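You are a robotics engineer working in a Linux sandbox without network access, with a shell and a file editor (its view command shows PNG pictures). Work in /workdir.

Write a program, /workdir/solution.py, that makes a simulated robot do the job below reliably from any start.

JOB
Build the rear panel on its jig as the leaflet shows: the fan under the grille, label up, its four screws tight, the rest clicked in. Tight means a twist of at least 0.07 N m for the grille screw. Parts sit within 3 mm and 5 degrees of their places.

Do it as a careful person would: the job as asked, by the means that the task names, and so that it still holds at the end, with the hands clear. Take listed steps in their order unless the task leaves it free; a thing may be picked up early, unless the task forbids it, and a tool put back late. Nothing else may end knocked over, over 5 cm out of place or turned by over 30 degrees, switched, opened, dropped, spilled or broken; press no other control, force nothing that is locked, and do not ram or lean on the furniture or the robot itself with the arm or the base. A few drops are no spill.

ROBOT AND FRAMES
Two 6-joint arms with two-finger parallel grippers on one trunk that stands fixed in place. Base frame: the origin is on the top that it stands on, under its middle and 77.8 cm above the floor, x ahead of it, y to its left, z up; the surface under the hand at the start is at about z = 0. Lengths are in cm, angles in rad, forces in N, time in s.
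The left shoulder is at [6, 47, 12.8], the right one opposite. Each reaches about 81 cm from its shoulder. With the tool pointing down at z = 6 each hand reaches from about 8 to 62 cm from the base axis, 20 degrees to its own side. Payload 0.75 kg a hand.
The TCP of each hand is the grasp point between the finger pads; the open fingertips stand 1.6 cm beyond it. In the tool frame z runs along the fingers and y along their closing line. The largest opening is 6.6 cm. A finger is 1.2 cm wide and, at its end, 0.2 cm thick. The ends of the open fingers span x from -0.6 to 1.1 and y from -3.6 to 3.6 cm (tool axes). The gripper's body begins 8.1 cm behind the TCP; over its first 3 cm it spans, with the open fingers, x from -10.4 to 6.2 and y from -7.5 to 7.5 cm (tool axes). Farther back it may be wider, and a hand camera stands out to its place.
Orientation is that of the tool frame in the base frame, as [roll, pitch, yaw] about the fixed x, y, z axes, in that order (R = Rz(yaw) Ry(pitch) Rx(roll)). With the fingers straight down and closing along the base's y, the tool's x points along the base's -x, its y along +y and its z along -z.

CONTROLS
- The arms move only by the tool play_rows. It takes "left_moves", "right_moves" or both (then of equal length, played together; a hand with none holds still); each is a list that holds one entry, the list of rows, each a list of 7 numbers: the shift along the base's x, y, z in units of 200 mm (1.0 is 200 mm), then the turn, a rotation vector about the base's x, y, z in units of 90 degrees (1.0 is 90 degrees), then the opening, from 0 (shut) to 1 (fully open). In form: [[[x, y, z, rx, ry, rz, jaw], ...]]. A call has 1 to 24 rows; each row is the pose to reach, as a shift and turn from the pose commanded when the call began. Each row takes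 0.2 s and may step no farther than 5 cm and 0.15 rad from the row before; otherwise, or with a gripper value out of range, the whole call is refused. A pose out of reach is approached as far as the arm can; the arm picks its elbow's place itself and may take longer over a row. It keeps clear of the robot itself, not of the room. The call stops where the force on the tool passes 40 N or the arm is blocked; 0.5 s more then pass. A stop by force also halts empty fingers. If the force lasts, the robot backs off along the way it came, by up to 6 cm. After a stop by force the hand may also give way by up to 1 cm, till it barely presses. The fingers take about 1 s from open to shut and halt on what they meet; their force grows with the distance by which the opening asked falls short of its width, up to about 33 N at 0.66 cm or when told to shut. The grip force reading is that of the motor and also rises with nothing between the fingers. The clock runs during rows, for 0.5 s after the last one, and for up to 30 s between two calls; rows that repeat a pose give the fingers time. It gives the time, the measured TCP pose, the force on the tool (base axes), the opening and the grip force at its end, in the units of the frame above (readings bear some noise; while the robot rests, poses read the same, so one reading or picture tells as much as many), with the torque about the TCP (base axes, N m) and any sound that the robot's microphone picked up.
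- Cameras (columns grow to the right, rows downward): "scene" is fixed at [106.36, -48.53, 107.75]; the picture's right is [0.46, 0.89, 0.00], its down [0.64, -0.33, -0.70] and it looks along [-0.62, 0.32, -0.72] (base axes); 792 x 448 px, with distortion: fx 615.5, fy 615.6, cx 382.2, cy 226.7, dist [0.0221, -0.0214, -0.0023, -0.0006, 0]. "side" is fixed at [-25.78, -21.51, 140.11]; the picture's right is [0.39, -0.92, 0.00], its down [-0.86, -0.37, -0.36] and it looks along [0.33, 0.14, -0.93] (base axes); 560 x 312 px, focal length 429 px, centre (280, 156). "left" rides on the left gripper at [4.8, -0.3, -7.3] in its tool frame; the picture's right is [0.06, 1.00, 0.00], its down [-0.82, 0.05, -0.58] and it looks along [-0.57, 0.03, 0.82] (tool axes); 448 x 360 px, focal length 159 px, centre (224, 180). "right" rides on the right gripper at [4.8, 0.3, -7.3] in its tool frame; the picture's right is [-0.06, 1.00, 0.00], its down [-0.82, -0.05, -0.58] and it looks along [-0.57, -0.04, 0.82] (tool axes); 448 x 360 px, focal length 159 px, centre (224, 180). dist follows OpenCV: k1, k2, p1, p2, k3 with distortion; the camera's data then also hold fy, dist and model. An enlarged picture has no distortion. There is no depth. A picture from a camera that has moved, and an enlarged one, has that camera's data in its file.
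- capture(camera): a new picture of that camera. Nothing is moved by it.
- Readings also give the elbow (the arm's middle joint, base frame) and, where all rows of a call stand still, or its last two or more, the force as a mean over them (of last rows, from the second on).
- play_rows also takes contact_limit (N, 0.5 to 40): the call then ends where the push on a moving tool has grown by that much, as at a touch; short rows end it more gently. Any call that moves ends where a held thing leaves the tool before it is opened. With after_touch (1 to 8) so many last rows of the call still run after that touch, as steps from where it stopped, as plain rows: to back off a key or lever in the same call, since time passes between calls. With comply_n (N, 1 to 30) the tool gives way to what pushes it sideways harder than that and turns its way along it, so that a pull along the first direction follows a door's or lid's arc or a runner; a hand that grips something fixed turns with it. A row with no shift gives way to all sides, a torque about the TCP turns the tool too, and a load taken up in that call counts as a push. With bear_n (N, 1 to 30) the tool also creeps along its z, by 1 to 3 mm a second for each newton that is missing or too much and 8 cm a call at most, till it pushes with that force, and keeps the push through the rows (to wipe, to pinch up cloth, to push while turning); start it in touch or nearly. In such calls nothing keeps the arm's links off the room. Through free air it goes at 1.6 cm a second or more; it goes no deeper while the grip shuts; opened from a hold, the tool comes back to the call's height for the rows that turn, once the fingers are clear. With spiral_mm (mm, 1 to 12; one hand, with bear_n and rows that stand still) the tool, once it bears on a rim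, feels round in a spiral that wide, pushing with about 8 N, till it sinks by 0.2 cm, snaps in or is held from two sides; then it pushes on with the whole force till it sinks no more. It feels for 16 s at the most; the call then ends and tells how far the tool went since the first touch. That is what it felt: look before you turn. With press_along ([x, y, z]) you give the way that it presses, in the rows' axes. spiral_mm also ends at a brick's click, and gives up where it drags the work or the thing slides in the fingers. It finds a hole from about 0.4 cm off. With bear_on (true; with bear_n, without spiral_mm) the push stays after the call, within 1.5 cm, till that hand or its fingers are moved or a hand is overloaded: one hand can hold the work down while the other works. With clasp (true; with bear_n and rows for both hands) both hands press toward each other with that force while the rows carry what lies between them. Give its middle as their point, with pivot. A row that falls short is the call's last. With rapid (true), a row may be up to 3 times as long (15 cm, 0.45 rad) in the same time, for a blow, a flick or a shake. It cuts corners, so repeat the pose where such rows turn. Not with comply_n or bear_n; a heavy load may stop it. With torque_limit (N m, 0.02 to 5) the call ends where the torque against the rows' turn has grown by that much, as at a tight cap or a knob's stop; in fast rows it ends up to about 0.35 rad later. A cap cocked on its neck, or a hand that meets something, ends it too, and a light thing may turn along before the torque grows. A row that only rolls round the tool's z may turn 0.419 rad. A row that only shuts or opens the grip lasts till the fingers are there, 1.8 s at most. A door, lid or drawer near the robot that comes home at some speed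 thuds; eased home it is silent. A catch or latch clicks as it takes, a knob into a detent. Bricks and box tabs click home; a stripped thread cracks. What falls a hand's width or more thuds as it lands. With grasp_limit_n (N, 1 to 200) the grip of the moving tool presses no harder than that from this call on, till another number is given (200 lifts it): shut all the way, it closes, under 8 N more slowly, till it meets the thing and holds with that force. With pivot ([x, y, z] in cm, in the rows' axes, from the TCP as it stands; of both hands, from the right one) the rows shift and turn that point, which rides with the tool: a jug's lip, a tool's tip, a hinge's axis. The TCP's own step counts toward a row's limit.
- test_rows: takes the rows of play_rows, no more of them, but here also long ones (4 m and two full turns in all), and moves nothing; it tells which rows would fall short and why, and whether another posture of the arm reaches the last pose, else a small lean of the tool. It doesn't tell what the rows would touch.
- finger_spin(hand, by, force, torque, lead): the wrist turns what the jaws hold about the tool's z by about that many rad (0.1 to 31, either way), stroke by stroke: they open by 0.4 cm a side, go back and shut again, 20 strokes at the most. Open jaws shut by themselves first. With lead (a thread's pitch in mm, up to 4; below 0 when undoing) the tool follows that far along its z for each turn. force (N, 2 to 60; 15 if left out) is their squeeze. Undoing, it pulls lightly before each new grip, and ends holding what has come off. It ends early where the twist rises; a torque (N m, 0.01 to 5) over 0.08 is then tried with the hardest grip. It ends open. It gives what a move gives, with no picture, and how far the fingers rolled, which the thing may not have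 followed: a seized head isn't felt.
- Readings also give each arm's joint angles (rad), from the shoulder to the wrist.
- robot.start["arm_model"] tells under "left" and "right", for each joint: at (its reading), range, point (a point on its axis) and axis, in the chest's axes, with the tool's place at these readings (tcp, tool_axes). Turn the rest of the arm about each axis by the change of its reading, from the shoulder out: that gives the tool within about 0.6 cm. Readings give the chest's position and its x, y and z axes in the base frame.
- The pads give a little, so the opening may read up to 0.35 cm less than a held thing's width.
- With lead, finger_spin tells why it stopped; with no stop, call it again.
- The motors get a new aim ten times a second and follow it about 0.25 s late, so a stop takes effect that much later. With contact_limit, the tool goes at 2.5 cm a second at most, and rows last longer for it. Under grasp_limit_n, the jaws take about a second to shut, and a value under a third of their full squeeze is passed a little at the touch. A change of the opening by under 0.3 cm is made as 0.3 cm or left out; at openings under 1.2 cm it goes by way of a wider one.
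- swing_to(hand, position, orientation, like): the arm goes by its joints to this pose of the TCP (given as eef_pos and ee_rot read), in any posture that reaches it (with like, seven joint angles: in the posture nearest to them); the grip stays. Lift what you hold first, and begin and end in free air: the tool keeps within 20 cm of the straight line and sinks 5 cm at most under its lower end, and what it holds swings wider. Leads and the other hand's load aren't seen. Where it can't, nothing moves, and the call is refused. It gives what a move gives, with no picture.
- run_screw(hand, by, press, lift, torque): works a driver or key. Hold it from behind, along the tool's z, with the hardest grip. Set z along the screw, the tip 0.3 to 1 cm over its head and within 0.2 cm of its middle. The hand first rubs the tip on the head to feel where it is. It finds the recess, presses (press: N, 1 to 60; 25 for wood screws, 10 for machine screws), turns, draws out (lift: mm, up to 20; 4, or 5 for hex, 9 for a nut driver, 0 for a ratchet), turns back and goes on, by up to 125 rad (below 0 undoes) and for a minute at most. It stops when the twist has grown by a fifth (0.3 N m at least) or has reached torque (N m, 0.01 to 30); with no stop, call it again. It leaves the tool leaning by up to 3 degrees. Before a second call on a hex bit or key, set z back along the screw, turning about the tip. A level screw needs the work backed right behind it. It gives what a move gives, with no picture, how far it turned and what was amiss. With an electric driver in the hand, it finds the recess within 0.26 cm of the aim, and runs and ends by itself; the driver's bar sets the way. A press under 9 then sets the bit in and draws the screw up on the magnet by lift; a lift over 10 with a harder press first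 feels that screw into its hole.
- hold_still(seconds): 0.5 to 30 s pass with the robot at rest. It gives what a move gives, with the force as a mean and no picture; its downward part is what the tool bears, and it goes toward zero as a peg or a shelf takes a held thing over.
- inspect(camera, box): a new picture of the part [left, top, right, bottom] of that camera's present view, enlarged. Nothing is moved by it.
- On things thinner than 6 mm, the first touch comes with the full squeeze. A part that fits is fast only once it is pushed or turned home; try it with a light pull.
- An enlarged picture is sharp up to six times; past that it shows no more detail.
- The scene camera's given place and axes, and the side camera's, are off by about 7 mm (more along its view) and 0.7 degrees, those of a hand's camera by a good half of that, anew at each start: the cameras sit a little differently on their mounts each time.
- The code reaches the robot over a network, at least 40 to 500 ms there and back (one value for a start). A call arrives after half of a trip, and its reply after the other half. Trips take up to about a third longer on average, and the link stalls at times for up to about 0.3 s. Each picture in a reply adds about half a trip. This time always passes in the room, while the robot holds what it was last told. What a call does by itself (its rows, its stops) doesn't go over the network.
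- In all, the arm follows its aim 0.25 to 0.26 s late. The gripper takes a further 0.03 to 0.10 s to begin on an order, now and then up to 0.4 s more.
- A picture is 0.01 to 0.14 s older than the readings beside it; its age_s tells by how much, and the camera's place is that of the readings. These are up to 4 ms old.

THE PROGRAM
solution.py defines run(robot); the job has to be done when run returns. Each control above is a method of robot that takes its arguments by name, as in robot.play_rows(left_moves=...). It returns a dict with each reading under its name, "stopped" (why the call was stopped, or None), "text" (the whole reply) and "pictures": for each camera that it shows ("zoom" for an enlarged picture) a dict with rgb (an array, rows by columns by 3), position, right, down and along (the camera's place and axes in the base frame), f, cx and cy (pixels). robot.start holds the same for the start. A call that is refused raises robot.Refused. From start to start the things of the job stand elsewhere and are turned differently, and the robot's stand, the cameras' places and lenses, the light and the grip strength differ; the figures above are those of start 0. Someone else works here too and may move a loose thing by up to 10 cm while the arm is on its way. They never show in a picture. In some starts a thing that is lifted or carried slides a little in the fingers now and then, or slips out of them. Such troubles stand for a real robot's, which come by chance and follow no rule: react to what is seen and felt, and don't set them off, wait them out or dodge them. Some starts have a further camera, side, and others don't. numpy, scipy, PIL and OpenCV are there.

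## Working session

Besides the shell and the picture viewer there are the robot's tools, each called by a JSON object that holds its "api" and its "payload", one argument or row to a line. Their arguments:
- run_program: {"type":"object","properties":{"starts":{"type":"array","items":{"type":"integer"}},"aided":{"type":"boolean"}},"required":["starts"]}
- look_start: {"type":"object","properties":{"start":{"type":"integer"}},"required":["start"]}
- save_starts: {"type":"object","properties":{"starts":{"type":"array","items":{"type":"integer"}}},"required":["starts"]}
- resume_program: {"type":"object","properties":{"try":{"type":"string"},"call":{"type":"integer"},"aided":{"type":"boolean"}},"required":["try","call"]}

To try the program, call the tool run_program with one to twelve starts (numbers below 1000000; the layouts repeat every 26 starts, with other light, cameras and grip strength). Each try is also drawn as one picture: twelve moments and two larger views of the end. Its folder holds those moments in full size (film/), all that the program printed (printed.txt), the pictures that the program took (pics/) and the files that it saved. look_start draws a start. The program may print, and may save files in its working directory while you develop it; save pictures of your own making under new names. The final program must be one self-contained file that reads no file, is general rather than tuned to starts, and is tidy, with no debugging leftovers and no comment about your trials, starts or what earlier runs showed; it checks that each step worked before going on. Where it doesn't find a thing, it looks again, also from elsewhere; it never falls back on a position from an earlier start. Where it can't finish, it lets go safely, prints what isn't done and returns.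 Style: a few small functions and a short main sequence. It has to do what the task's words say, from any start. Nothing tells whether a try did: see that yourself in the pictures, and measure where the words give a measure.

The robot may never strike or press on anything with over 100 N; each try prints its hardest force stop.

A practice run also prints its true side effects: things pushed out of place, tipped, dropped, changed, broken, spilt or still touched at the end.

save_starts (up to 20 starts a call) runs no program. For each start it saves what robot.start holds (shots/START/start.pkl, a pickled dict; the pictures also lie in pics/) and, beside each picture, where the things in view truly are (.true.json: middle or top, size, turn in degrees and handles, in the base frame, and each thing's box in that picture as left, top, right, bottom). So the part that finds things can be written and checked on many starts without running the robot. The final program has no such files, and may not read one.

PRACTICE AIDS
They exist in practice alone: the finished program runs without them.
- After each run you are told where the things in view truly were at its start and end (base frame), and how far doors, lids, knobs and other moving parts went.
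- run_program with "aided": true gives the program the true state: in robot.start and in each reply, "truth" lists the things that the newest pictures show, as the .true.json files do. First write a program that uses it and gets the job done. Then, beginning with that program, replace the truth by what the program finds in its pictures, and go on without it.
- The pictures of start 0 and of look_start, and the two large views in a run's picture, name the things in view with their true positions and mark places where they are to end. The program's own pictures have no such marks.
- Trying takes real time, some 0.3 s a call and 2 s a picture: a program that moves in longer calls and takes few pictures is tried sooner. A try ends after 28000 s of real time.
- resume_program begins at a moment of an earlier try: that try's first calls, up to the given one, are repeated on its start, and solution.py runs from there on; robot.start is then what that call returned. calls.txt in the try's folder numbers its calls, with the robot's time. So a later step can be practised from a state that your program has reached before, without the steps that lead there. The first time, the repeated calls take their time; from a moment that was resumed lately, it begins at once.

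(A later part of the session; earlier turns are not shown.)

```bash
cd /workdir; cat src/k_job.py; cat build.sh; cat w/ed.py
```

```text
# ---------------------------------------------------------------- tightening

SWEEP, SLACK = 2.65, 1.7                             # of a stroke either way; the opening between strokes
TWIST, MOST_TWIST = 0.10, 0.35                       # N m read at a tight screw, the wrist's friction included; to stop at
THREAD, PITCH = 6 * 2 * np.pi, 0.07                  # the turn that takes a standing screw to its seat


def roll(arm, angle, rows, **options):
    """Turns the last joint alone to that angle; higher is clockwise from above."""
    aims = np.tile(inverse(arm.aim, arm.sign), (2, 1))
    aims[1, 5] = arm.sign * angle
    arm.play(np.linspace(*aims, 1 + rows)[1:], **options)


def over_screw(arm, seat):
    """The upright hand round a screw, its finger ends on the sheet and its last joint wound back."""
    T = pose(seat[:3, 3] + (SCREWS.entry - 0.05) * Z) @ DOWN @ pose(-TIP[2] * Z)
    return T @ pose(turn=(-SWEEP - arm.sign * arm.joints(T)[5]) * Z)


def stroke(arm, screw, hold, angle, force):
    """Pinches the screw, the fingers pressing on the sheet with that force, and turns it. Gives the twist it met."""
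    roll(arm, -SWEEP, 1 + int((arm.sign * arm.q[5] + SWEEP) / 0.39))
    arm.alight(hold, TIP * Z, 0.08, 0)
    arm.jaw = 0
    arm.press(arm.q, TIP, force)
    gripped = arm.opening > 0.7
    if gripped:
        roll(arm, angle - SWEEP, 10 + int(2 * angle), torque_limit=MOST_TWIST)
        screw.turned += arm.sign * arm.q[5] + SWEEP
    twist = arm.twist
    if force > 10:
        arm.relax()
    arm.grip(SLACK)
    if not gripped:
        back_off(arm)
        raise Trouble('the fingers miss the screw')
    return twist


def ease(arm, T):
    """How easily the arm takes this pose: within its reach, and with its elbow well bent."""
    q = arm.joints(T)
    return arm.gaps(q[None], SLACK, 0, arm.things)[0] - 0.3 * abs(q[2] - 1.7)


def tighten(arms, doubt, screw, seat):
    """Runs a screw down with the fingers, then tightens it in the middle of their pads, where they hold best."""
    arm = max(arms, key=lambda arm: ease(arm, over_screw(arm, seat)))
    arm.jaw, twists = SLACK, []
    arm.travel(raised(over_screw(arm, seat), 2))
    seen = in_seat(arm, screw, raised(seat, -PITCH * min(screw.turned, THREAD) / 2 / np.pi))
    if seen is None and doubt > 1:
        raise Lost(screw)
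    hold = over_screw(arm, seat if seen is None else pose((*seen[:2, 3], seat[2, 3])))
    arm.settle(raised(hold, 0.8), point=TIP * Z)
    while screw.turned < THREAD - 1:
        stroke(arm, screw, hold @ pose(-0.1 * X), min(2 * SWEEP, THREAD - screw.turned), 3)
    while len(twists) < 4 or np.mean(twists[-3:]) < TWIST and len(twists) < 8:
        stroke(arm, screw, hold @ pose(-TIP[0] * X), 1.3, 15)
        twists.append(stroke(arm, screw, hold @ pose(-TIP[0] * X), 1.1, 3))
    back_off(arm)
    seen = in_seat(arm, screw, raised(seat, -PITCH * THREAD / 2 / np.pi))
    stopped = np.mean(twists[-3:]) >= TWIST or screw.turned > THREAD + 30
    screw.tight = stopped and (seen is None or seen[2, 3] < screw.T[2, 3] + 0.2)


# ---------------------------------------------------------------- the job

PATIENCE = 30                                        # tries at one step


def loose(things, kind):
    return [part for part in parts(things, kind) if not part.home]


def fetch(arms, doubt, kind, seat):
    """Looks for a part of this kind that has not been found so far."""
    search(arms, arms[0].things, seat, [kind])


def install(arms, doubt, kind, seat):
    """Moves a part of this kind toward the seat, and into it if it can."""
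    choice = sorted(loose(arms[0].things, kind), key=lambda part: norm(part.middle() - seat[:3, 3]))
    move(arms, doubt, choice[doubt // 2 % len(choice)], seat, True)


def pending(things, mounted):
    """The steps that are not done, in the leaflet's order: each a name, a function and its arguments."""
    for part in [part for kind in KINDS for part in loose(things, kind)]:
        if ground(things, part.middle()) == 1 and part.kind is not PANELS:
            yield 'clear the jig', move, part, mounted @ part.kind.seats[0], False
    for kind in KINDS:
        seated = {number: part for number, seat in enumerate(kind.seats) for part in parts(things, kind)
                  if part.home and norm((part.T - mounted @ seat)[:3, 3]) < 1}
        for number, seat in enumerate(kind.seats):
            if number not in seated:
                yield 'fit %s %d' % (kind.name, number + 1), install if loose(things, kind) else fetch, kind, mounted @ seat
        for number, seat in enumerate(kind.seats if kind is SCREWS else []):
            if number not in seated or not seated[number].tight:
                yield 'tighten screw %d' % (number + 1), tighten, seated.get(number), mounted @ seat


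def free_hands(arms):
    """Lifts a hand that is left close to something, and puts down what it holds."""
    for arm in arms:
        if arm.gaps(arm.q[None], arm.opening, 0)[0] < 0.5:
            arm.slide(raised(arm.tool(), HOVER), learn=False)
        if arm.load:
            put_aside(arm)


def build(arms, things, mounted):
    """Takes the first open step till none is left. After a mishap it frees the hands and finds what was lost."""
    tries, doubts, lost = Counter(), Counter(), []
    while pending_step := next(pending(things, mounted), None):
        name, step, *arguments = pending_step
        tries[name] += PATIENCE // 3 if step is fetch and not lost else 1
        if tries[name] > PATIENCE:
            return
        try:
            laden = any(arm.load for arm in arms)
            free_hands(arms)
            if lost:
                search(arms, things, lost[-1].T, [lost.pop().kind])
            elif not laden:
                step(arms, doubts[name], *arguments)
        except (Trouble, arms[0].robot.Refused) as trouble:
            print('%s: %s' % (name, trouble))
            doubts[name] += 1
            if isinstance(trouble, Lost):
                things.remove(trouble.part)
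                lost.append(trouble.part)


def withdraw(arms):
    """Puts down what is still held and parks both arms, as far as that can be done."""
    for step in (free_hands, lambda arms: park(arms[0]), lambda arms: park(arms[1])):
        try:
            step(arms)
        except (Trouble, arms[0].robot.Refused) as trouble:
            print('While withdrawing:', trouble)


def run(robot):
    unknown = unknown_things()
    things = robot_things() + unknown
    arms = [Arm(robot, side, things) for side in ('left', 'right')]
    try:
        wake(arms)
        jig = calibrate(arms, things)
        survey(arms, things, jig, unknown)
        mounted = raised(jig.T, PANEL_LEVEL)
        build(arms, things, mounted)
        undone = [name for name, *_ in pending(things, mounted)]
    except (Trouble, robot.Refused) as trouble:
        undone = ['the panel, as %s' % trouble]
    withdraw(arms)
    print('Not done: ' + ', '.join(undone) if undone else 'The rear panel is built.')
#!/bin/bash
# build.sh [experiment.py]: with an experiment adds the dev harness; without makes the final file
cd /workdir
if [ -n "$1" ]; then cat src/[a-z]_*.py w/harness.py w/trace.py $1 > solution.py; else cat src/[a-z]_*.py > solution.py; fi
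python -m py_compile solution.py && wc -l solution.py
def sub(f,a,b,n=1):
    f='/workdir/'+(f if '/' in f else 'src/'+f+'.py'*(f[-3:]!='.py')); s=open(f).read(); assert s.count(a)==n,(f,a,s.count(a)); open(f,'w').write(s.replace(a,b))
def cut(f,a,b,new):
    """replace from the start of a up to (not including) b; b None = to the end"""
    f='/workdir/'+(f if '/' in f else 'src/'+f+'.py'*(f[-3:]!='.py')); s=open(f).read(); assert s.count(a)==1,(f,a,s.count(a)); i=s.index(a); j=len(s) if b is None else s.index(b,i); open(f,'w').write(s[:i]+new+s[j:])
```

```bash
cd /workdir; cat src/d_arm.py src/i_plan.py src/g_kinds.py
```

```text
# ---------------------------------------------------------------- the room and the arms

USUAL_LAG = np.array([[-2, -32, -11, -3, -4, -3], [2, -2, 1, 3, 4, 3]]) / 1000   # of joints going down, going up
STIFFNESS = np.array([8, 25, 35, 2, 12, 1]) * 1000                               # of the joints, in N cm per rad
BERTH = 2.5                                          # the clearance kept on the way, where there is room
CHANCE = np.random.default_rng(0)


class Thing:
    """Something to keep clear of. In pictures it hides what its cover does."""

    def __init__(self, shape, T, cover=None):
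        self.shape, self.T, self.cover = shape, T, shape.solids if cover is None else cover


def clearance(spheres, things):
    """The least gap between each set of spheres (..., n, 4) and the bench or the things."""
    centres, radii = spheres[..., :3], spheres[..., 3]
    gaps = centres[..., 2] - radii
    for thing in things:
        local = apply(inv(thing.T), centres)
        low, high = thing.shape.points.min(0), thing.shape.points.max(0)
        near = np.maximum(low - local, local - high).max(-1) - radii < np.minimum(gaps, BERTH + 0.5)
        gaps[near] = np.minimum(gaps[near], thing.shape.distance(local[near]) - radii[near])
    return gaps.min(-1)


def hand_spheres(opening, spare):
    """Spheres that cover the hand, its bulky parts with some room to spare."""
    sections = [finger_section(opening, back) for back in (0, 0.35, 0.8, 1.4, 2.2, 3.2)]
    finger = np.vstack([*sections, *((s[:2] + s[2:]) / 2 for s in sections)])
    side = np.vstack([np.c_[finger, np.zeros(len(finger))],
                      *((x, opening / 2 + 1.6, z, 1.5 + spare / 2) for x in (-1.3, 1) for z in (-3.6, -6.2)),
                      *((x, y, z, radius + spare) for x, y, z, radius in (
                          (0, 5.2, -10.3, 3), (0, 2, -10.3, 3), (-7.6, 1.3, -11.5, 3), (4.8, 0.3, -8, 1.6)))])
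    return np.vstack([side, side * (1, -1, 1, 1), (0, 0, -15, 3.5 + spare), (0, 0, -20, 4 + spare)])


class Arm:
    """One arm. Poses given to it are true ones; it allows for its calibration and its joints' friction."""

    def __init__(self, robot, side, things):
        self.robot, self.side, self.sign, self.things = robot, side, 1 if side == 'right' else -1, things
        self.errors = np.zeros(14)                   # joint zeros, sag of shoulder and elbow, camera mount
        self.lag, self.jaw, self.other, self.parked = USUAL_LAG, OPEN, None, True
        self.latched = False                         # whether a part was last heard to snap in, not to pop out
        self.load = self.held = self.pinch = None    # the part in the hand, its pose in the tool, its width
        self.read(robot.start)
        self.aim = forward(self.q, self.sign)[0]
        self.mount = inv(self.aim) @ camera_pose(robot.start['pictures'][side])

    def read(self, reply):
        turn = Rotation.from_euler('xyz', reply[self.side + '_ee_rot']).as_rotvec()
        self.q = inverse(pose(reply[self.side + '_eef_pos'], turn), self.sign)
        self.opening, self.posture = reply[self.side + '_gripper_width'], list(reply[self.side + '_joint angles'])
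        self.thrust, self.twist = reply[self.side + '_ft_force'][2], reply[self.side + '_moment'][2]
        heard = str(reply.get('heard'))
        if 'snap' in heard or 'pop' in heard:
            self.latched = heard.rfind('snap') > heard.rfind('pop')

    def bend(self, q, errors):
        fore = np.sin(q[..., 1] + q[..., 2])
        loads = np.stack([np.sin(q[..., 1] + 0.2) + 0.7 * fore - 1, fore - 0.8], -1)
        return errors[:6] + (loads * errors[6:8]) @ np.eye(6)[1:3]

    def tool(self, q=None, errors=None):
        q, errors = self.q if q is None else q, self.errors if errors is None else errors
        return forward(q + self.bend(q, errors), self.sign)[0]

    def camera(self, q, errors):
        return self.tool(q, errors) @ nudge(self.mount, errors[8:])

    def joints(self, T):
        q = inverse(T, self.sign)
        return q - self.bend(q, self.errors)

    def gaps(self, q, opening, spare, skip=()):
        """The clearance of hand, forearm and load in each posture; -1 where it is out of reach."""
        outward = 6 * np.cos(q[..., 1]) + 30 * np.sin(q[..., 1]) + FOREARM * np.sin(q[..., 1] + q[..., 2])
        reachable = ((q > JOINT_LOW) & (q < JOINT_HIGH)).all(-1) & (outward > 5)
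        gaps, q = np.full(reachable.shape, -1.0), q[reachable]
        T, elbow, wrist = forward(q + self.bend(q, self.errors), self.sign)
        hand = hand_spheres(opening, spare)
        if self.load and self.load not in skip:
            hand = np.vstack([hand, np.insert(apply(self.held, self.load.kind.skin), 3, 0, 1)])
        centres = [hand[:, :3] @ T[:, :3, :3].transpose(0, 2, 1) + T[:, None, :3, 3],
                   wrist[:, None] + np.linspace(0.2, 1, 5)[:, None] * (elbow - wrist)[:, None]]
        radii = np.r_[hand[:, 3], [3.5 + spare] * 5]
        spheres = np.insert(np.concatenate(centres, 1), 3, radii, 2)
        gaps[reachable] = clearance(spheres, [t for t in self.things if t is not self.load and t not in skip])
        return gaps

    def steps(self, path, pace=1.0):
        """The path through these postures, cut into rows."""
        rows = []
        for a, b in zip(path, path[1:]):
            poses = forward(np.linspace(a, b, 9), self.sign)[0]
            size = max(max(norm(d[:3]) / 3.8, norm(d[3:]) / 0.11) for d in map(between, poses, poses[1:]))
            rows += list(np.linspace(a, b, 2 + int(8 * size / pace))[1:])
        return np.array(rows)

    def play(self, aims, **options):
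        """Sends joint aims as rows. False where the arm did not go as told."""
        for first in range(0, len(aims), 24):
            poses = forward(np.array(aims[first:first + 24]), self.sign)[0]
            rows = [[*(between(self.aim, T) / np.repeat([20, np.pi / 2], 3)).tolist(), self.jaw / OPEN] for T in poses]
            reply = self.robot.play_rows(**{self.side + '_moves': [rows]}, **options)
            self.read(reply)
            now = forward(self.q, self.sign)[0]
            astray = norm(between(poses[-1], now) * np.repeat([1, 25], 3)) > 9
            halted = reply['stopped'] or astray or 'out of reach' in reply['text'] or 'bear_n' in options
            self.aim = now if halted else poses[-1]
            if halted:
                self.resync()
            if self.load:
                self.load.T = self.tool() @ self.held
                if self.opening < SHUT:
                    part, self.load = self.load, None
                    raise Lost(part)
            if halted:
                return False
        return True

    def resync(self):
        """Commands the arm afresh to stay where it is, so that the commanded pose is known."""
        aim = forward(self.q + self.lag.mean(0), self.sign)[0]
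        orientation = Rotation.from_matrix(aim[:3, :3]).as_euler('xyz').tolist()
        with suppress(self.robot.Refused):
            self.read(self.robot.swing_to(hand=self.side, position=aim[:3, 3].tolist(), orientation=orientation, like=self.posture))
            self.aim = aim

    def follow(self, path, pace=1.0, learn=True, **options):
        """Goes through the postures, each joint led by its lag, and learns the lags from where it ends."""
        rows = self.steps([self.q, *path], pace)
        moves = np.diff(rows, axis=0, prepend=[self.q])
        ways = np.sign(moves) * (abs(moves) > 3e-4)
        aims = rows + self.lag.mean(0) + ways * np.diff(self.lag, axis=0) / 2
        first = inverse(self.aim, self.sign)
        aims = self.steps([first, (first + aims[0]) / 2, *aims, aims[-1]], 1.25)
        far = abs(rows[-1] - self.q).max() > 0.15
        done = self.play(aims, **options)
        if done and learn:
            used = np.array([ways[-1] < 0, ways[-1] > 0])
            change = np.clip(rows[-1] - self.q, -0.015, 0.015) * (0.45 * used + (0.3 if far else 0.15) * used[::-1])
            self.lag = USUAL_LAG + np.clip(self.lag + change - USUAL_LAG, -0.025, 0.025)
        return done

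    def slide(self, T, pace=0.5, **options):
        """Moves the tool in a straight line."""
        now = self.tool()
        step = between(now, T)
        shares = np.linspace(0, 1, 2 + int(norm(step[:3]) / 1.8))[1:]
        return self.follow(self.joints(np.array([nudge(now, step * share) for share in shares])), pace, **options)

    def settle(self, T, tolerance=0.05, point=TIP, height=1.0):
        """Corrects till that point of the tool is where T has it, stirring as few joints as will do.

        height is how much a miss upward or downward counts.
        """
        weights, free = np.array([1, 1, height, 6, 6, 6]), True
        for left in range(10, -1, -1):
            now, *stirred = self.tool(self.q + 1e-3 * np.eye(7, 6, -1)) @ pose(point)
            miss = between(now, T @ pose(point)) * weights
            if not (left and free) or norm(miss[:3]) < tolerance and norm(miss[3:]) < 0.08:
                break
            slopes = 1e3 * np.array([between(now, other) * weights for other in stirred]).T
            choices = [slopes * used for used in product((0, 1), repeat=6) if any(used)]
            best = min(choices, key=lambda J: norm(J @ np.linalg.pinv(J) @ miss - miss) ** 2 + norm(0.0012 * J) ** 2)
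            free = self.slide(T) if norm(miss) > 0.5 else self.follow([self.q + np.linalg.pinv(best) @ miss])
        if norm(miss) > 0.6:
            raise Trouble('the %s hand does not get to its place' % self.side)

    def alight(self, T, point, tolerance, beyond):
        """Settles just above T, then comes down, and so far beyond, by the shoulder alone, which keeps the course."""
        self.settle(self.tool(self.dipped(self.joints(T), -0.35)), tolerance, point, 0.4)
        self.follow([self.dipped(self.q, apply(self.tool() - T, point)[2] + beyond)], learn=False)
        short = apply(self.tool() - T, point)[2]
        if short > 0.1:
            self.play([self.dipped(inverse(self.aim, self.sign), short)] * 3)

    def press(self, q, point, force):
        """Aims beyond this posture so far that, held there, that point of the tool presses straight down."""
        heights = (self.tool(q + 1e-3 * np.eye(7, 6, -1)) @ pose(point))[:, 2, 3]
        aim = q + self.lag.mean(0) - force * 1e3 * (heights[1:] - heights[0]) / STIFFNESS
        return self.play([*self.steps([inverse(self.aim, self.sign), aim], 0.15), aim])

    def relax(self):
        """Stops pressing."""
        self.play(self.steps([inverse(self.aim, self.sign), self.q + self.lag.mean(0)], 0.5))

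    def dipped(self, q, depth):
        """The posture in which the shoulder alone has lowered the tool by depth."""
        return q + depth / norm((self.tool(q)[:3, 3] - shoulder(self.sign))[:2]) * np.eye(6)[1]

    def route(self, goal):
        """Postures by which the arm gets to goal, keeping clear of everything."""
        ends = np.clip([self.q, goal], JOINT_LOW + 1e-3, JOINT_HIGH - 1e-3)
        tools, room = self.tool(ends), self.gaps(ends, self.jaw, 0.5) - 0.3

        def clear(a, b):
            rows = self.steps([a, b], 0.5)
            away = norm((self.tool(rows)[:, None, :3, 3] - tools[:, :3, 3]) * (1, 1, 0.15), axis=2)
            return (self.gaps(rows, self.jaw, 0.5) > np.minimum((room + 0.15 * away).min(1), BERTH)).all()

        vias = [ends[1], *(self.joints(raised(T, height)) for height in (5, 10, 16) for T in tools)]
        vias += list(np.tile(ends, (200, 1)) + CHANCE.normal((0, -0.25, 0, 0, 0, 0), (0.3, 0.3, 0.4, 0.4, 0.4, 0.9), (400, 6)))
        trees = [[ends[0]]], [[goal]]
        for via in vias:
            paths = [min(tree, key=lambda path: norm(path[-1] - via)) for tree in trees]
            free = [clear(path[-1], via) for path in paths]
            if all(free):
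                return shortened([*paths[0], via, *paths[1][::-1]], clear)[1:]
            for tree, path in compress(zip(trees, paths), free):
                tree.append([*path, via])
        raise Trouble('no clear way for the %s arm' % self.side)

    def travel(self, T):
        if not self.other.parked:
            park(self.other)
        self.parked = False
        for _ in range(3):
            if self.follow(self.route(self.joints(T)), 0.7 if self.load else 1.0):
                return
        raise Trouble('the %s arm cannot get there' % self.side)

    def grip(self, opening, **options):
        self.jaw = min(opening, OPEN)
        self.play([self.q + self.lag.mean(0)] * 3, **options)

    def look(self, point=None, size=None):
        """A view from the hand camera; with a point, enlarged to show so many cm round it."""
        if point is None:
            picture = self.robot.capture(camera=self.side)['pictures'][self.side]
        else:
            local = apply(inv(self.camera(self.q, self.errors)), point)
            half = np.array([224, 180]) * np.clip(size / 2 * 159 / 180 / local[2], 1 / 6, 1)
            middle = np.clip(local[:2] / local[2] * 159 + (224, 180), half, (448, 360) - half)
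            frame = np.r_[middle - half, middle + half].round().astype(int).tolist()
            picture = self.robot.inspect(camera=self.side, box=frame)['pictures']['zoom']
        return View(picture, self.camera(self.q, self.errors), [(fingers(self.opening, 0, 5.9, 9), self.tool())])


def shortened(path, clear):
    """The path without the postures that it can do without."""
    if len(path) < 3:
        return path
    last = next((i for i in range(len(path) - 1, 1, -1) if clear(path[0], path[i])), 1)
    return [path[0], *shortened(path[last:], clear)]


def camera_pose(picture):
    axes = np.array([picture['right'], picture['down'], picture['along']]).T
    return pose(picture['position'], Rotation.from_matrix(axes).as_rotvec())


def sight(point, bearing, slant, distance):
    """The tool pose from which the camera sees a point just clear of the fingertips.

    The line of sight has that bearing and slants so many degrees from the vertical.
    """
    line = pose(point) @ spin(Z, bearing) @ spin(Y, -slant) @ pose(distance * Z)
    return line @ spin(Y, 15) @ DOWN @ pose((-4.8, 0, 7.3))


def view_from(arm, poses, point=None, size=None, costs=0):
    """Looks at a point from the handiest of these poses; None if none is free."""
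    q = arm.joints(np.array(poses))
    costs = np.where(arm.gaps(q, OPEN, 0.5) > 1.5, costs + 0.3 * abs(q - arm.q).max(1), np.inf)
    for best in np.argsort(costs)[:3]:
        try:
            if np.isfinite(costs[best]):
                arm.travel(poses[best])
                if arm.jaw < OPEN:
                    arm.grip(OPEN)
                return arm.look(point, size)
        except Trouble:
            continue
    return None


def park(arm):
    arm.jaw = arm.jaw if arm.load else OPEN
    arm.travel(pose((28, -47 * arm.sign, 31)) @ DOWN)
    arm.resync()
    arm.parked = True


# ---------------------------------------------------------------- planning the moves

HOVER, MOVE_COST = 3.0, 6


def bottom(T, points):
    """The height of the lowest of these points in each pose."""
    return (T[..., 2, :3] @ points.T).min(-1) + T[..., 2, 3]


def gape(width):
    return min(width + 1.1, OPEN)


def hold_costs(arm, part, places, grips, widths=None, need=0, itself=False):
    """For each place and grip: how awkward that hold is, and which twin of the place suits it best.

    Only where the grips' widths are given does the hand need so much room from other things, or the part itself too.
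    """
    holds = part.kind.twins[:, None] @ grips
    up = np.einsum('pi,tgij->ptgj', places[:, 2, :3], holds[..., :3, :3])
    live = np.nonzero((up[..., 2] < -0.45) & (abs(up[..., 1]) < 0.3))
    tools = places[live[0]] @ holds[live[1:]]
    q = arm.joints(tools)
    over = bottom(tools, finger_section(0, 0)) - bottom(places, part.shape.points)[live[0]]
    cost = 1.7 * np.arccos(np.minimum(-tools[:, 2, 2], 1)) + 0.1 * abs(q[:, 5]) + 5 * np.maximum(0.1 - over, 0)
    cost += 4 * np.maximum(abs(q[:, 2] - 1.7) - 0.7, 0) + 4 * np.maximum(0.8 - q[:, 4], 0)
    cost[(over < -0.21) | ~((q > JOINT_LOW + (0, 0, 0.05, 0, 0.2, 0)) & (q < JOINT_HIGH - 0.05)).all(1)] = np.inf
    tools[:, 2, 3] += np.maximum(0.4 - over, 0.25)
    for width in [] if widths is None else set(widths):
        for poses in (tools, raised(tools, HOVER), tools @ pose(-HOVER * Z)):
            check = np.flatnonzero(np.isfinite(cost) & (widths[live[2]] == width))
            room = arm.gaps(arm.joints(poses[check]), gape(width), 0.4, [] if itself else [part])
            cost[check] += np.where(room < need, np.inf, 15 * np.maximum(0.4 - room, 0))
    costs = np.full(up.shape[:3], np.inf)
    costs[live] = cost
    return costs.min(1), costs.argmin(1)


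def stages(part, things, rests):
    """Poses to set the part down in, at a dozen spots spread over the bench that have room for it."""
    spots = np.array([(x, y, 0.0) for x in range(10, 47, 2) for y in range(-30, 31, 2)])
    room = np.min([t.shape.distance(apply(inv(t.T), spots + 0.4 * Z)) for t in things if t is not part], 0) - part.shape.radius
    merit, chosen = np.where(room > 2, 4 * np.minimum(room, 5) - abs(spots[:, 1]), -np.inf), []
    while len(chosen) < 12 and np.isfinite(merit.max()):
        chosen.append(spots[merit.argmax()])
        merit[norm(spots - chosen[-1], axis=1) < 7.5] = -np.inf
    return np.array([pose(spot) @ spin(Z, yaw) @ rest for spot in chosen for yaw in range(0, 360, 30) for rest in rests]).reshape(-1, 4, 4)


def cheapest(costs, direct):
    """The places and holds by which a part gets from place 0 to place 1, given each hold's cost at each place."""
    value = np.where(np.arange(len(costs)) == 1, 0, np.inf)
    for _ in range(4):
        onward = (costs + value[:, None]).min(0)
        value[2:] = MOVE_COST + (costs[2:] + onward).min(1)
    way, holds = [0], []
    while way[-1] != 1:
        totals = costs[way[-1]] + costs + value[:, None]
        totals[1] += 0 if direct or len(way) > 1 else np.inf
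        if not np.isfinite(totals.min()):
            return None, None
        place, hold = np.unravel_index(totals.argmin(), totals.shape)
        way, holds = way + [place], holds + [hold]
    return way, holds


def plan(arms, part, goal, direct, doubt):
    """The next move toward the goal: straight there, or to a spot from which that is easier.

    Gives the arm, its grip, the part's pose at both ends and whether that is the goal, or None if there is
    no way. With doubt, after a failure, it may choose otherwise than before.
    """
    kind = part.kind
    places = np.array([part.T, goal, *stages(part, arms[0].things, kind.rests + kind.drops)])
    costs, twins = np.concatenate([hold_costs(arm, part, places, kind.grips) for arm in arms], 2)
    extra = CHANCE.uniform(0, 2 * doubt, costs.shape)
    extra[1] += np.tile(kind.fitting, 2)
    extra[2:] += (places[2:, 2, 2:3] < -0.1) * 3
    checked = set()
    while True:
        way, holds = cheapest(costs + extra, direct)
        if not way:
            return None
        if checked >= set(way):
            arm, grip = divmod(holds[0], len(kind.grips))
            ends = [places[place] @ kind.twins[int(twins[place, holds[0]])] for place in way[:2]]
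            return arms[arm], grip, *ends, way[1] == 1
        for place in set(way) - checked:
            costs[place], twins[place] = np.concatenate([hold_costs(
                arm, part, places[[place]], kind.grips, kind.widths, 0.04 if place == 1 else 0.22) for arm in arms], 2)[:, 0]
        checked |= set(way)


def makeshift(arms, part):
    """For a hemmed-in part: the arm, grip and width of a skewed hold for which there is room."""
    kind = part.kind
    usual = CHANCE.integers(len(kind.grips), size=100000 // len(kind.twins))
    skews, skewed = CHANCE.uniform(-1, 1, (len(usual), 4)), np.tile(np.eye(4), (len(usual), 1, 1))
    skewed[:, :3, :3], skewed[:, 0, 3] = Rotation.from_rotvec(skews[:, :3] * (0.15, 0.1, 0.8)).as_matrix(), 0.25 * skews[:, 3]
    grips, widths = kind.grips[usual] @ pose(TIP) @ skewed @ pose(-TIP), kind.widths[usual] + CHANCE.choice((-0.3, 0, 0.5), len(usual))
    costs, twins = np.stack([hold_costs(arm, part, part.T[None], grips, widths, 0, True) for arm in arms], 1)[:, :, 0]
    if not np.isfinite(costs).any():
        raise Lost(part, 'cannot be reached')
    arm, best = divmod((costs + norm(skews, axis=1)).argmin(), len(grips))
    part.T = part.T @ kind.twins[int(twins[arm, best])]
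    return arms[arm], grips[best], widths[best]


# ---------------------------------------------------------------- the parts and how they are held

ROUND, TUMBLING, ACROSS = range(0, 360, 20), range(-180, 180, 6), spin(Z, 90)


def pinch(height, width, turn=pose(), y=0, depth=0.5):
    """Where the fingers may close on a part: a frame whose y is their closing line, the width, and how deep."""
    return pose((0, y, height)) @ turn, width, depth


def landed(shape, T):
    """That pose, shifted so that the shape touches the bench with its middle over the origin."""
    return pose(-apply(T, shape.middle) * (1, 1, 0) - apply(T, shape.points)[:, 2].min() * Z) @ T


class Kind:
    """A sort of part.

    seats are its places in the frame of the mounted panel; so far above them is its entry. It looks
    the same when turned by its twins. It lies on the bench in one of its rests, and may also be let go
    in its drops. grips are tool poses in its frame: at each pinch, at each of the leans.
    It is fitted by the first pinches, at leans within a range. A print (points, 1 for light or
    -1 for dark, step) shows how it is turned.
    """

    def __init__(self, name, shape, seats, entry, pinches, twins=(0, 180), rests=(pose(),), drops=(),
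                 leans=range(-60, 61, 10), fitting=(2, -20, 20), print_=None):
        self.name, self.shape, self.seats, self.entry, self.print = name, shape, seats, entry, print_
        self.twins = np.array([spin(Z, angle) for angle in twins])
        self.rests, self.drops = [landed(shape, T) for T in rests], [landed(shape, T) for T in drops]
        low, high = shape.points.min(0), shape.points.max(0)
        grid = np.array(list(product(*(np.linspace(a, b, 2 + int((b - a) / 2.5)) for a, b in zip(low, high)))))
        self.skin = grid if len(grid) > 8 else shape.points[ConvexHull(shape.points).vertices]
        count, least, most = fitting
        self.grips, self.widths, self.fitting = map(np.array, zip(*(
            (frame @ spin(Z, flip) @ spin(Y, lean) @ DOWN @ pose(depth * Z - TIP), width,
             0.12 * abs(lean - (least + most) / 2) if i < count and least <= lean <= most else np.inf)
            for (i, (frame, width, depth)), flip, lean in product(enumerate(pinches), (0, 180), leans))))


def dots(spots, length, width, z):
    return np.array([(x + a * length, y + b * width, z) for x, y in spots for a in (-0.5, 0, 0.5) for b in (-0.5, 0, 0.5)])


FANS = Kind('fan', FAN, [pose((FAN_X, 0, -2.5))], 1.2, [pinch(1.9, 6), pinch(1.9, 6, ACROSS)], (0,), fitting=(2, -30, 30),
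            print_=(dots([(-0.73, 0.39), (0.73, 0.39)], 0.06, 0.18, 2.52), -1, 90))
PANELS = Kind('panel', PANEL, [pose()], 0.9, [pinch(0.95, 0.15, y=y) for y in (-4.925, 4.925)], (0,))
SCREWS = Kind('screw', SCREW, [pose((x, y, -0.35)) for x, y in SCREW_HOLES], 0.55,
              [pinch(1.13, 0.85, depth=0.28), pinch(0.3, 0.4, depth=0.45), pinch(0.72, 1.4, spin(Y, -75) @ ACROSS, depth=0.2)],
              ROUND, [spin(Y, 75), spin(Y, 180)], [spin(Y, 110)], TUMBLING, (1, -42, -24))
ROCKERS = Kind('rocker', ROCKER, [pose((-14, 2.1, SHEET - 1.3))], 1.3,
               [pinch(*way, depth=0.3) for way in ((1.95, 1.1), (1.45, 2.19, ACROSS), (1.45, 1.55), (1, 2, spin(X, 90)))],
               (0,), [pose(), spin(X, 82), spin(X, -82)], (), TUMBLING, (1, -12, 12))
INLETS = Kind('inlet', INLET, [pose((-14, -2, SHEET - 1.8))], 1.8, [pinch(2.4, 2.4), pinch(2.4, 3.1, ACROSS)], (0,),
              print_=(dots([(-0.7, -0.2), (0, 0.2), (0.7, -0.2)], 0.15, 0.2, 2.3), 1, 180))
PORT_BLANKS = Kind('port blank', PORT_BLANK, [pose((2.2, -2.1, SHEET - 0.58))], 0.58,
                   [pinch(1.5, 0.56), pinch(1.5, 4.4, ACROSS)], fitting=(1, -20, 20))
GROMMETS = Kind('grommet', GROMMET, [pose((x, 2.4, SHEET - 0.7)) for x in (0, 4.4)], 0.7, [pinch(1.3, 2.3)], ROUND)
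SLOT_BLANKS = Kind('slot blank', SLOT_BLANK, [pose((x, 0, SHEET - 0.58)) @ spin(Z, 90) for x in SLOT_XS], 0.58,
                   [pinch(1.5, 0.47), pinch(1.5, 3.6, ACROSS)], fitting=(1, -20, 20))
KINDS = FANS, PANELS, SCREWS, ROCKERS, INLETS, PORT_BLANKS, GROMMETS, SLOT_BLANKS        # in the leaflet's order


class Part(Thing):
    def __init__(self, kind, T):
        super().__init__(kind.shape, T)
        self.kind, self.home, self.tight, self.turned = kind, False, False, 0

    def middle(self):
        return apply(self.T, self.shape.middle)


def at_home(things, kind):
    return [part for part in parts(things, kind) if part.home]


def parts(things, kind):
    return [thing for thing in things if isinstance(thing, Part) and thing.kind is kind]
```

```bash
cd /workdir; cat src/h_find.py src/f_room.py
```

```text
# ---------------------------------------------------------------- finding the parts

ON_BENCH = (0.2, 0.2, 0.08, 0.01, 0.01, 0.07)        # how far a guess at a lying part may be off
ON_JIG = (0.2, 0.2, 0.2, 0.05, 0.05, 0.07)           # and at one that has fallen onto the jig
CELL = 0.25
SURVEY = [(x, y) for y in (52, 32, 12, -8, -28, -44) for x in (4, 22, 40, 56)[::1 if y in (52, 12, -28) else -1]
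          if np.hypot(x - 6, abs(y) - 47) > 12 and (x < 50 or y > 20)]


def cells(*ranges):
    return np.stack(np.meshgrid(*(np.arange(low, high, CELL) for low, high in ranges), 0, indexing='ij'), -1)[:, :, 0]


BENCH = cells((-8, 74), (-58, 68))


def from_jig(things, points):
    """Where these points are along and across the jig."""
    return apply(inv(next(thing.T for thing in things if thing.shape is JIG)), points)[..., :2]


def ground(things, points):
    """The height of what a part at these points lies on: the bench or the jig's plate."""
    return 1.0 * (abs(from_jig(things, points)) < (18.1, 6.3)).all(-1)


def on_bench(things, points):
    return (abs(from_jig(things, points) - (0, 8.2)) < (58.5, 39.3)).all(-1)


def open_pixels(view, things, margin):
    """Where neither the fingers nor known things are in the picture."""
    covers = [(shape.solids, T) for shape, T in view.blockers[:1]] + [(thing.cover, thing.T) for thing in things]
    return 1 - cv2.dilate(np.max([view.silhouette(*cover) for cover in covers], 0), np.ones((margin, margin)))


def chart(views, things):
    """For each cell of the bench: how surely something unknown lies there, and whether it was seen."""
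    points = BENCH + (0.4 + ground(things, BENCH))[..., None] * Z
    found, seen = np.zeros((2,) + BENCH.shape[:2])
    for view in views:
        u, v = np.moveaxis(view.project(points).astype(np.float32), -1, 0)
        free, far = open_pixels(view, things, 5), norm(points - view.T[:3, 3], axis=2)
        weight = on_bench(things, BENCH) * (far < 2 * view.T[2, 3]) / far ** 4
        found += weight * cv2.remap(free & view.foreign(), u, v, cv2.INTER_NEAREST)
        seen += weight * cv2.remap(free, u, v, cv2.INTER_NEAREST)
    return found / (seen + 1e-8), seen > 0


def footprint(views, things, length, width, turn=16, zone=True):
    """The pose of the rectangle, lying roughly along y, whose outline shows best in that zone of the bench."""
    found, seen = chart(views, things)
    filled, matches = (np.where(found > 0.85, 1, -1) * seen).astype(np.float32), []
    for yaw in range(-90 - turn, turn - 89, 2):
        outside = (abs(apply(spin(Z, -yaw), cells(*[(-24, 24.1)] * 2))[..., :2]) - (length / 2, width / 2)).max(-1)
        outline = -np.sign(outside) * (abs(outside) < 0.8)
        match = zone * cv2.filter2D(filled, -1, outline / abs(outline).sum(), borderType=cv2.BORDER_CONSTANT)
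        matches.append((match.max(), pose(BENCH.reshape(-1, 3)[match.argmax()]) @ spin(Z, yaw)))
    match, T = max(matches, key=lambda pair: pair[0])
    return T if match > 0.25 else None


def blobs(views, things):
    """The middle and size of each unknown thing on the bench, the plainest first."""
    found = cv2.GaussianBlur(chart(views, things)[0], (0, 0), 1)
    count, labels = cv2.connectedComponents((found > 0.3).astype(np.uint8))
    seen = [(BENCH[labels == i], found[labels == i].max()) for i in range(1, count)]
    seen.sort(key=lambda blob: (-np.digitize(blob[1], (0.45, 0.62)), heading(blob[0].mean(0)) * -1))
    sizes = [norm(np.ptp(points, axis=0)) for points, _ in seen]
    return [(points.mean(0), size) for (points, _), size in zip(seen, sizes) if 0.3 < size < 22][:30]


def patches(view, free):
    """The filled outlines of the unknown things that lie wholly in the picture."""
    mask = cv2.morphologyEx(free & view.foreign(), cv2.MORPH_CLOSE, np.ones((5, 5)))
    mask = cv2.morphologyEx(mask, cv2.MORPH_OPEN, np.ones((3, 3)))
    for outline in cv2.findContours(mask, cv2.RETR_EXTERNAL, cv2.CHAIN_APPROX_SIMPLE)[0]:
        if cv2.contourArea(outline) > 900 and outline.min() > 0 and (outline < np.array(mask.shape[::-1]) - 1).all():
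            yield cv2.drawContours(np.zeros_like(mask), [outline], -1, 1, -1) & free


def centre(mask):
    moments = cv2.moments(mask, True)
    return np.array([moments['m10'], moments['m01']]) / max(moments['m00'], 1)


def outline_of(view, kind, T):
    """A part's silhouette. The rim of a lying screw mirrors the bench, so that is left out."""
    slim = 0.82 if kind is SCREWS and T[2, 2] > -0.9 else 1
    return view.silhouette([solid * (slim, slim, 1) for solid in kind.shape.solids], T)


def overlap(view, patch, free, kind, T):
    """How well the part's silhouette covers the patch, once it is shifted on its level onto it."""
    height = apply(T, kind.shape.middle)[2]
    for _ in range(3):
        drawn = outline_of(view, kind, T) & free
        shift = np.diff(view.on_level([centre(drawn), centre(patch)], height), axis=0)[0]
        T = pose(shift * drawn.any()) @ T
    return cv2.countNonZero(drawn & patch) / max(cv2.countNonZero(drawn | patch), 1), T


def refine(view, patch, free, kind, T):
    """A better pose, and how sure it is: for a screw by its outline, for the others by their edges too."""
    if kind is SCREWS:
        tries = [overlap(view, patch, free, kind, nudge(T, np.r_[[0] * 5, turn])) for turn in np.linspace(-0.1, 0.1, 7)]
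        return *max(tries, key=lambda pair: pair[0]), kind
    fit = seek(view, kind.shape, T, ON_BENCH)
    return (overlap(view, patch, free, kind, fit.T)[0] + fit.share) / 2, fit.T, kind


def identify(view, patch, free, kinds, things):
    """How sure, at what pose and of which kind the part is that explains a patch best."""
    height = ground(things, view.on_level(centre(patch), 1.4))
    spot, guesses, tried = pose((*view.on_level(centre(patch), height + 0.8)[:2], height)), [], []
    for kind in kinds:
        for rest in kind.rests:
            drawn = outline_of(view, kind, spot @ rest)
            if max(0.4 * patch.sum(), 0.6 * drawn.sum()) < (drawn & free).sum() < 2.5 * patch.sum():
                guesses += [(*overlap(view, patch, free, kind, spot @ spin(Z, yaw) @ rest), kind) for yaw in range(0, 360, 10)]
    guesses.sort(key=lambda guess: -guess[0])
    for cover, T, kind in guesses:
        alike = [norm(between(T @ twin, other)[3:]) < 0.6 for k, other in tried if k is kind for twin in kind.twins]
        if cover > max(guesses[0][0] - 0.15, 0.5) and len(tried) < 10 and not any(alike):
            tried.append((kind, T))
    return max([(0, None, None)] + [refine(view, patch, free, kind, T) for kind, T in tried], key=lambda result: result[0])


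def facing(view, kind, T):
    """Of the turns that leave a part's outline as it is, the one that its print shows."""
    if kind.print is None:
        return T
    points, tone, step = kind.print
    return max((T @ spin(Z, turn) for turn in range(0, 360, step)),
               key=lambda turned: tone * view.colours(view.project(apply(turned, points))[None]).mean())


def look_at(arms, point, distance, slant, size=None):
    """A view of a point from about that slant, by the arm that is handier; None if neither gets there."""
    ways = np.array(list(product(range(0, 360, 30), (0, 15, 30, 45))))
    poses = [sight(point, *way, distance) for way in ways]
    costs = abs(ways[:, 1] - slant) / 10 + CHANCE.uniform(0, slant / 15, len(ways))
    for arm in sorted(arms, key=lambda arm: arm.sign * point[1] + 8 * arm.parked):
        view = view_from(arm, poses, None if size is None else point, size, costs)
        if view:
            return view
    return None


def tour(arms, spots, distance, slant):
    return list(filter(None, (look_at(arms, np.r_[spot[:2], 0], distance, slant) for spot in spots)))


def missing(things, kinds=KINDS):
    return [kind for kind in kinds if len(parts(things, kind)) < len(kind.seats)]


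def find_panel(arms, things, guess, slant):
    view = guess is not None and look_at(arms, guess[:3, 3], 28, slant)
    if view:
        view.blockers += [(thing.shape, thing.T) for thing in things if thing.cover]
        fits = [seek(view, PANEL, guess @ spin(Z, flip), (0.5, 0.5, 0.05, 0.005, 0.005, 0.03)) for flip in (0, 180)]
        best = max(fits, key=lambda fit: fit.share)
        if best.share > 0.55:
            things.append(Part(PANELS, best.T))


def examine(arms, things, point, size, slant):
    """Takes a close look at a spot, and notes the parts that it knows there."""
    view = look_at(arms, point + (0.5 + ground(things, point)) * Z, max(size + 8, 18), slant, size + 3.5)
    free = view and open_pixels(view, things, 9)
    for patch in patches(view, free) if view else []:
        sure, T, kind = identify(view, patch, free, [kind for kind in KINDS if kind is not PANELS], things)
        if sure > (0.65 if kind is SCREWS else 0.73) and kind in missing(things) and on_bench(things, T[:3, 3]):
            if not (at_home(things, PANELS) and ground(things, T[:3, 3])):
                things.append(Part(kind, facing(view, kind, T)))


def find_parts(arms, things, views, slant, kinds=KINDS):
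    if missing(things, [PANELS]):
        find_panel(arms, things, footprint(views, things, 33, 10, 44), slant)
    for point, size in blobs(views, things):
        known = any(thing.shape.distance(apply(inv(thing.T), point + 0.5 * Z)) < 0.3 for thing in things if isinstance(thing, Part))
        if missing(things, kinds) and not known:
            examine(arms, things, point, size, slant)


def fallen(kind, last, covered):
    """A guess at how a part lies that has fallen from its last pose: on the jig, on the mounted panel or in its hole."""
    T, scatter, level = pose(turn=CHANCE.normal(0, 0.18, 3)) @ last, 1.5, PANEL_LEVEL + SHEET
    if not covered:
        level = CHANCE.uniform(0, 3.5)
    elif CHANCE.random() < 0.4:
        scatter, level = 0.3, level - CHANCE.uniform(0, kind.entry)
    elif len(kind.rests) > 1:
        T = spin(Z, CHANCE.uniform(0, 360)) @ kind.rests[CHANCE.integers(len(kind.rests))]
    else:
        T = spin(Z, CHANCE.normal(heading(last[:3, 0]), 12))
    return pose((*CHANCE.normal(apply(last, kind.shape.middle)[:2], scatter), level)) @ landed(kind.shape, T)


def may_lie(things, kind, T):
    """Whether a part can have this pose: clear of its like, and sunk in nowhere but at its seats in the mounted panel."""
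    points, seats = apply(T, kind.shape.points), [panel.T @ seat for panel in at_home(things, PANELS) for seat in kind.seats]
    sunk = (points[:, 2] < (PANEL_LEVEL if seats else ground(things, points) - 0.15)).any()
    at_seat = any(norm((T - seat)[:2, 3]) < 0.5 for seat in seats)
    return (at_seat or not sunk) and all(norm((T - part.T)[:2, 3]) > 0.8 for part in parts(things, kind))


def rummage(arms, things, kind, last):
    """Looks by its edges for a part that has fallen onto the jig or the mounted panel. Two views have to agree."""
    point, covers = np.r_[apply(last, kind.shape.middle)[:2], PANEL_LEVEL], [(COVER, panel.T) for panel in at_home(things, PANELS)]
    views = [look_at(arms, point, kind.shape.radius + 15, slant, 2 * kind.shape.radius + 9) for slant in (0, 40)]
    if not all(views):
        return
    views[0].blockers = views[1].blockers = covers
    spread, results = (0.4, 0.4, 0.1 if covers else 0.4, 0.08, 0.08, 0.1), [(0, None)]
    fits = [seek(views[0], kind.shape, fallen(kind, last, covers), spread) for _ in range(400)]
    for fit in sorted((fit for fit in fits if may_lie(things, kind, fit.T)), key=lambda fit: -fit.share)[:60]:
        first = seek(views[0], kind.shape, fit.T, spread)
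        if may_lie(things, kind, first.T):
            results.append((min(first.share, seek(views[1], kind.shape, first.T, ON_JIG).share), first.T))
    sure, T = max(results, key=lambda result: result[0])
    if sure > 0.66:
        things.append(Part(kind, facing(views[0], kind, T)))


def search(arms, things, last, kinds=KINDS):
    """Looks for missing parts: near the pose where one was last, then farther round it, then from elsewhere."""
    near = last[:3, 3]
    for reach, distance, slant in ((0, 28, 0), (24, 24, 15), (100, 30, 0), (100, 22, 30)):
        if len(kinds) == 1 and missing(things, kinds) and ground(things, near) and (reach or kinds[0] in (FANS, PANELS)):
            rummage(arms, things, kinds[0], last)
        if missing(things, kinds):
            spots = [near] + [spot for spot in SURVEY if norm(spot - near[:2]) < reach]
            find_parts(arms, things, tour(arms, spots, distance, slant), slant, kinds)


def survey(arms, things, jig, unknown):
    """Finds the leaflet, the drivers' stand, the screw rest and all the parts."""
    views = tour(arms, SURVEY, 32, 0)
    charted, past_jig = [*things, Thing(JIG, jig.T)], from_jig(things, BENCH)[..., 0] > 20
    for shape, size, zone, stand_by in ((LEAFLET, (42.5, 19), True, unknown[0]), (PANEL, (33, 10), True, None),
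                                        (DRIVER_STAND, (20, 8), past_jig, unknown[1]), (SCREW_REST, (11, 3), past_jig, None)):
        T = footprint(views, charted, *size, zone=zone)
        if T is not None:
            charted.append(Thing(shape, T))
            things[:] = [thing for thing in things if thing is not stand_by] + charted[-1:] * (shape is not PANEL)
    find_parts(arms, things, views, 0)
    search(arms, things, jig.T)
    things.remove(unknown[2])


# ---------------------------------------------------------------- the workstation

def robot_things():
    """The post between the arms, and their feet with the room that the robot keeps round them."""
    post = Shape([lathe((11, 0), (11, 6.5), (7, 8)), lathe((7, 0), (7, 11)), lathe((4.6, 0), (4.6, 130))])
    foot = [lathe((22.8, 0), (22.8, 1.5)), lathe((13, 0), (13, 8)), lathe((9, 0), (9, 20)), box(16, 10, 0, 7, -11)]
    room = Shape([lathe((24, 0), (24, 7.6)), lathe((16, 0), (16, 20)), foot[3]])
    return [Thing(post, pose()), *(Thing(room, pose((6, y, 0)), foot) for y in (-47, 47))]


def unknown_things():
    """Where things may stand, till the cameras have seen them."""
    return [Thing(Shape([solid]), pose(), []) for solid in
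            (box(40, 90, 0, 28, 66, -5), box(14, 36, 0, 24, 35, -30), box(90, 140, 0, 4, 30, 0))]


def surroundings(jig):
    """The raised belt behind the bench and whatever lies on the next bench, placed from the jig."""
    return [Thing(Shape([solid]), jig.T, []) for solid in (box(240, 40, 0, 60, 0, 69.5), box(60, 120, 0, 12, 95))]


def wake(arms):
    """Both arms rise, draw back and park."""
    for arm, other in zip(arms, arms[::-1]):
        arm.other, fold = other, max(0.9 - arm.q[2], 0)
        arm.follow([arm.q + (0, -0.35 - 0.6 * fold, fold, 0, 0, 0)], learn=False)
    for arm in arms:
        park(arm)
```

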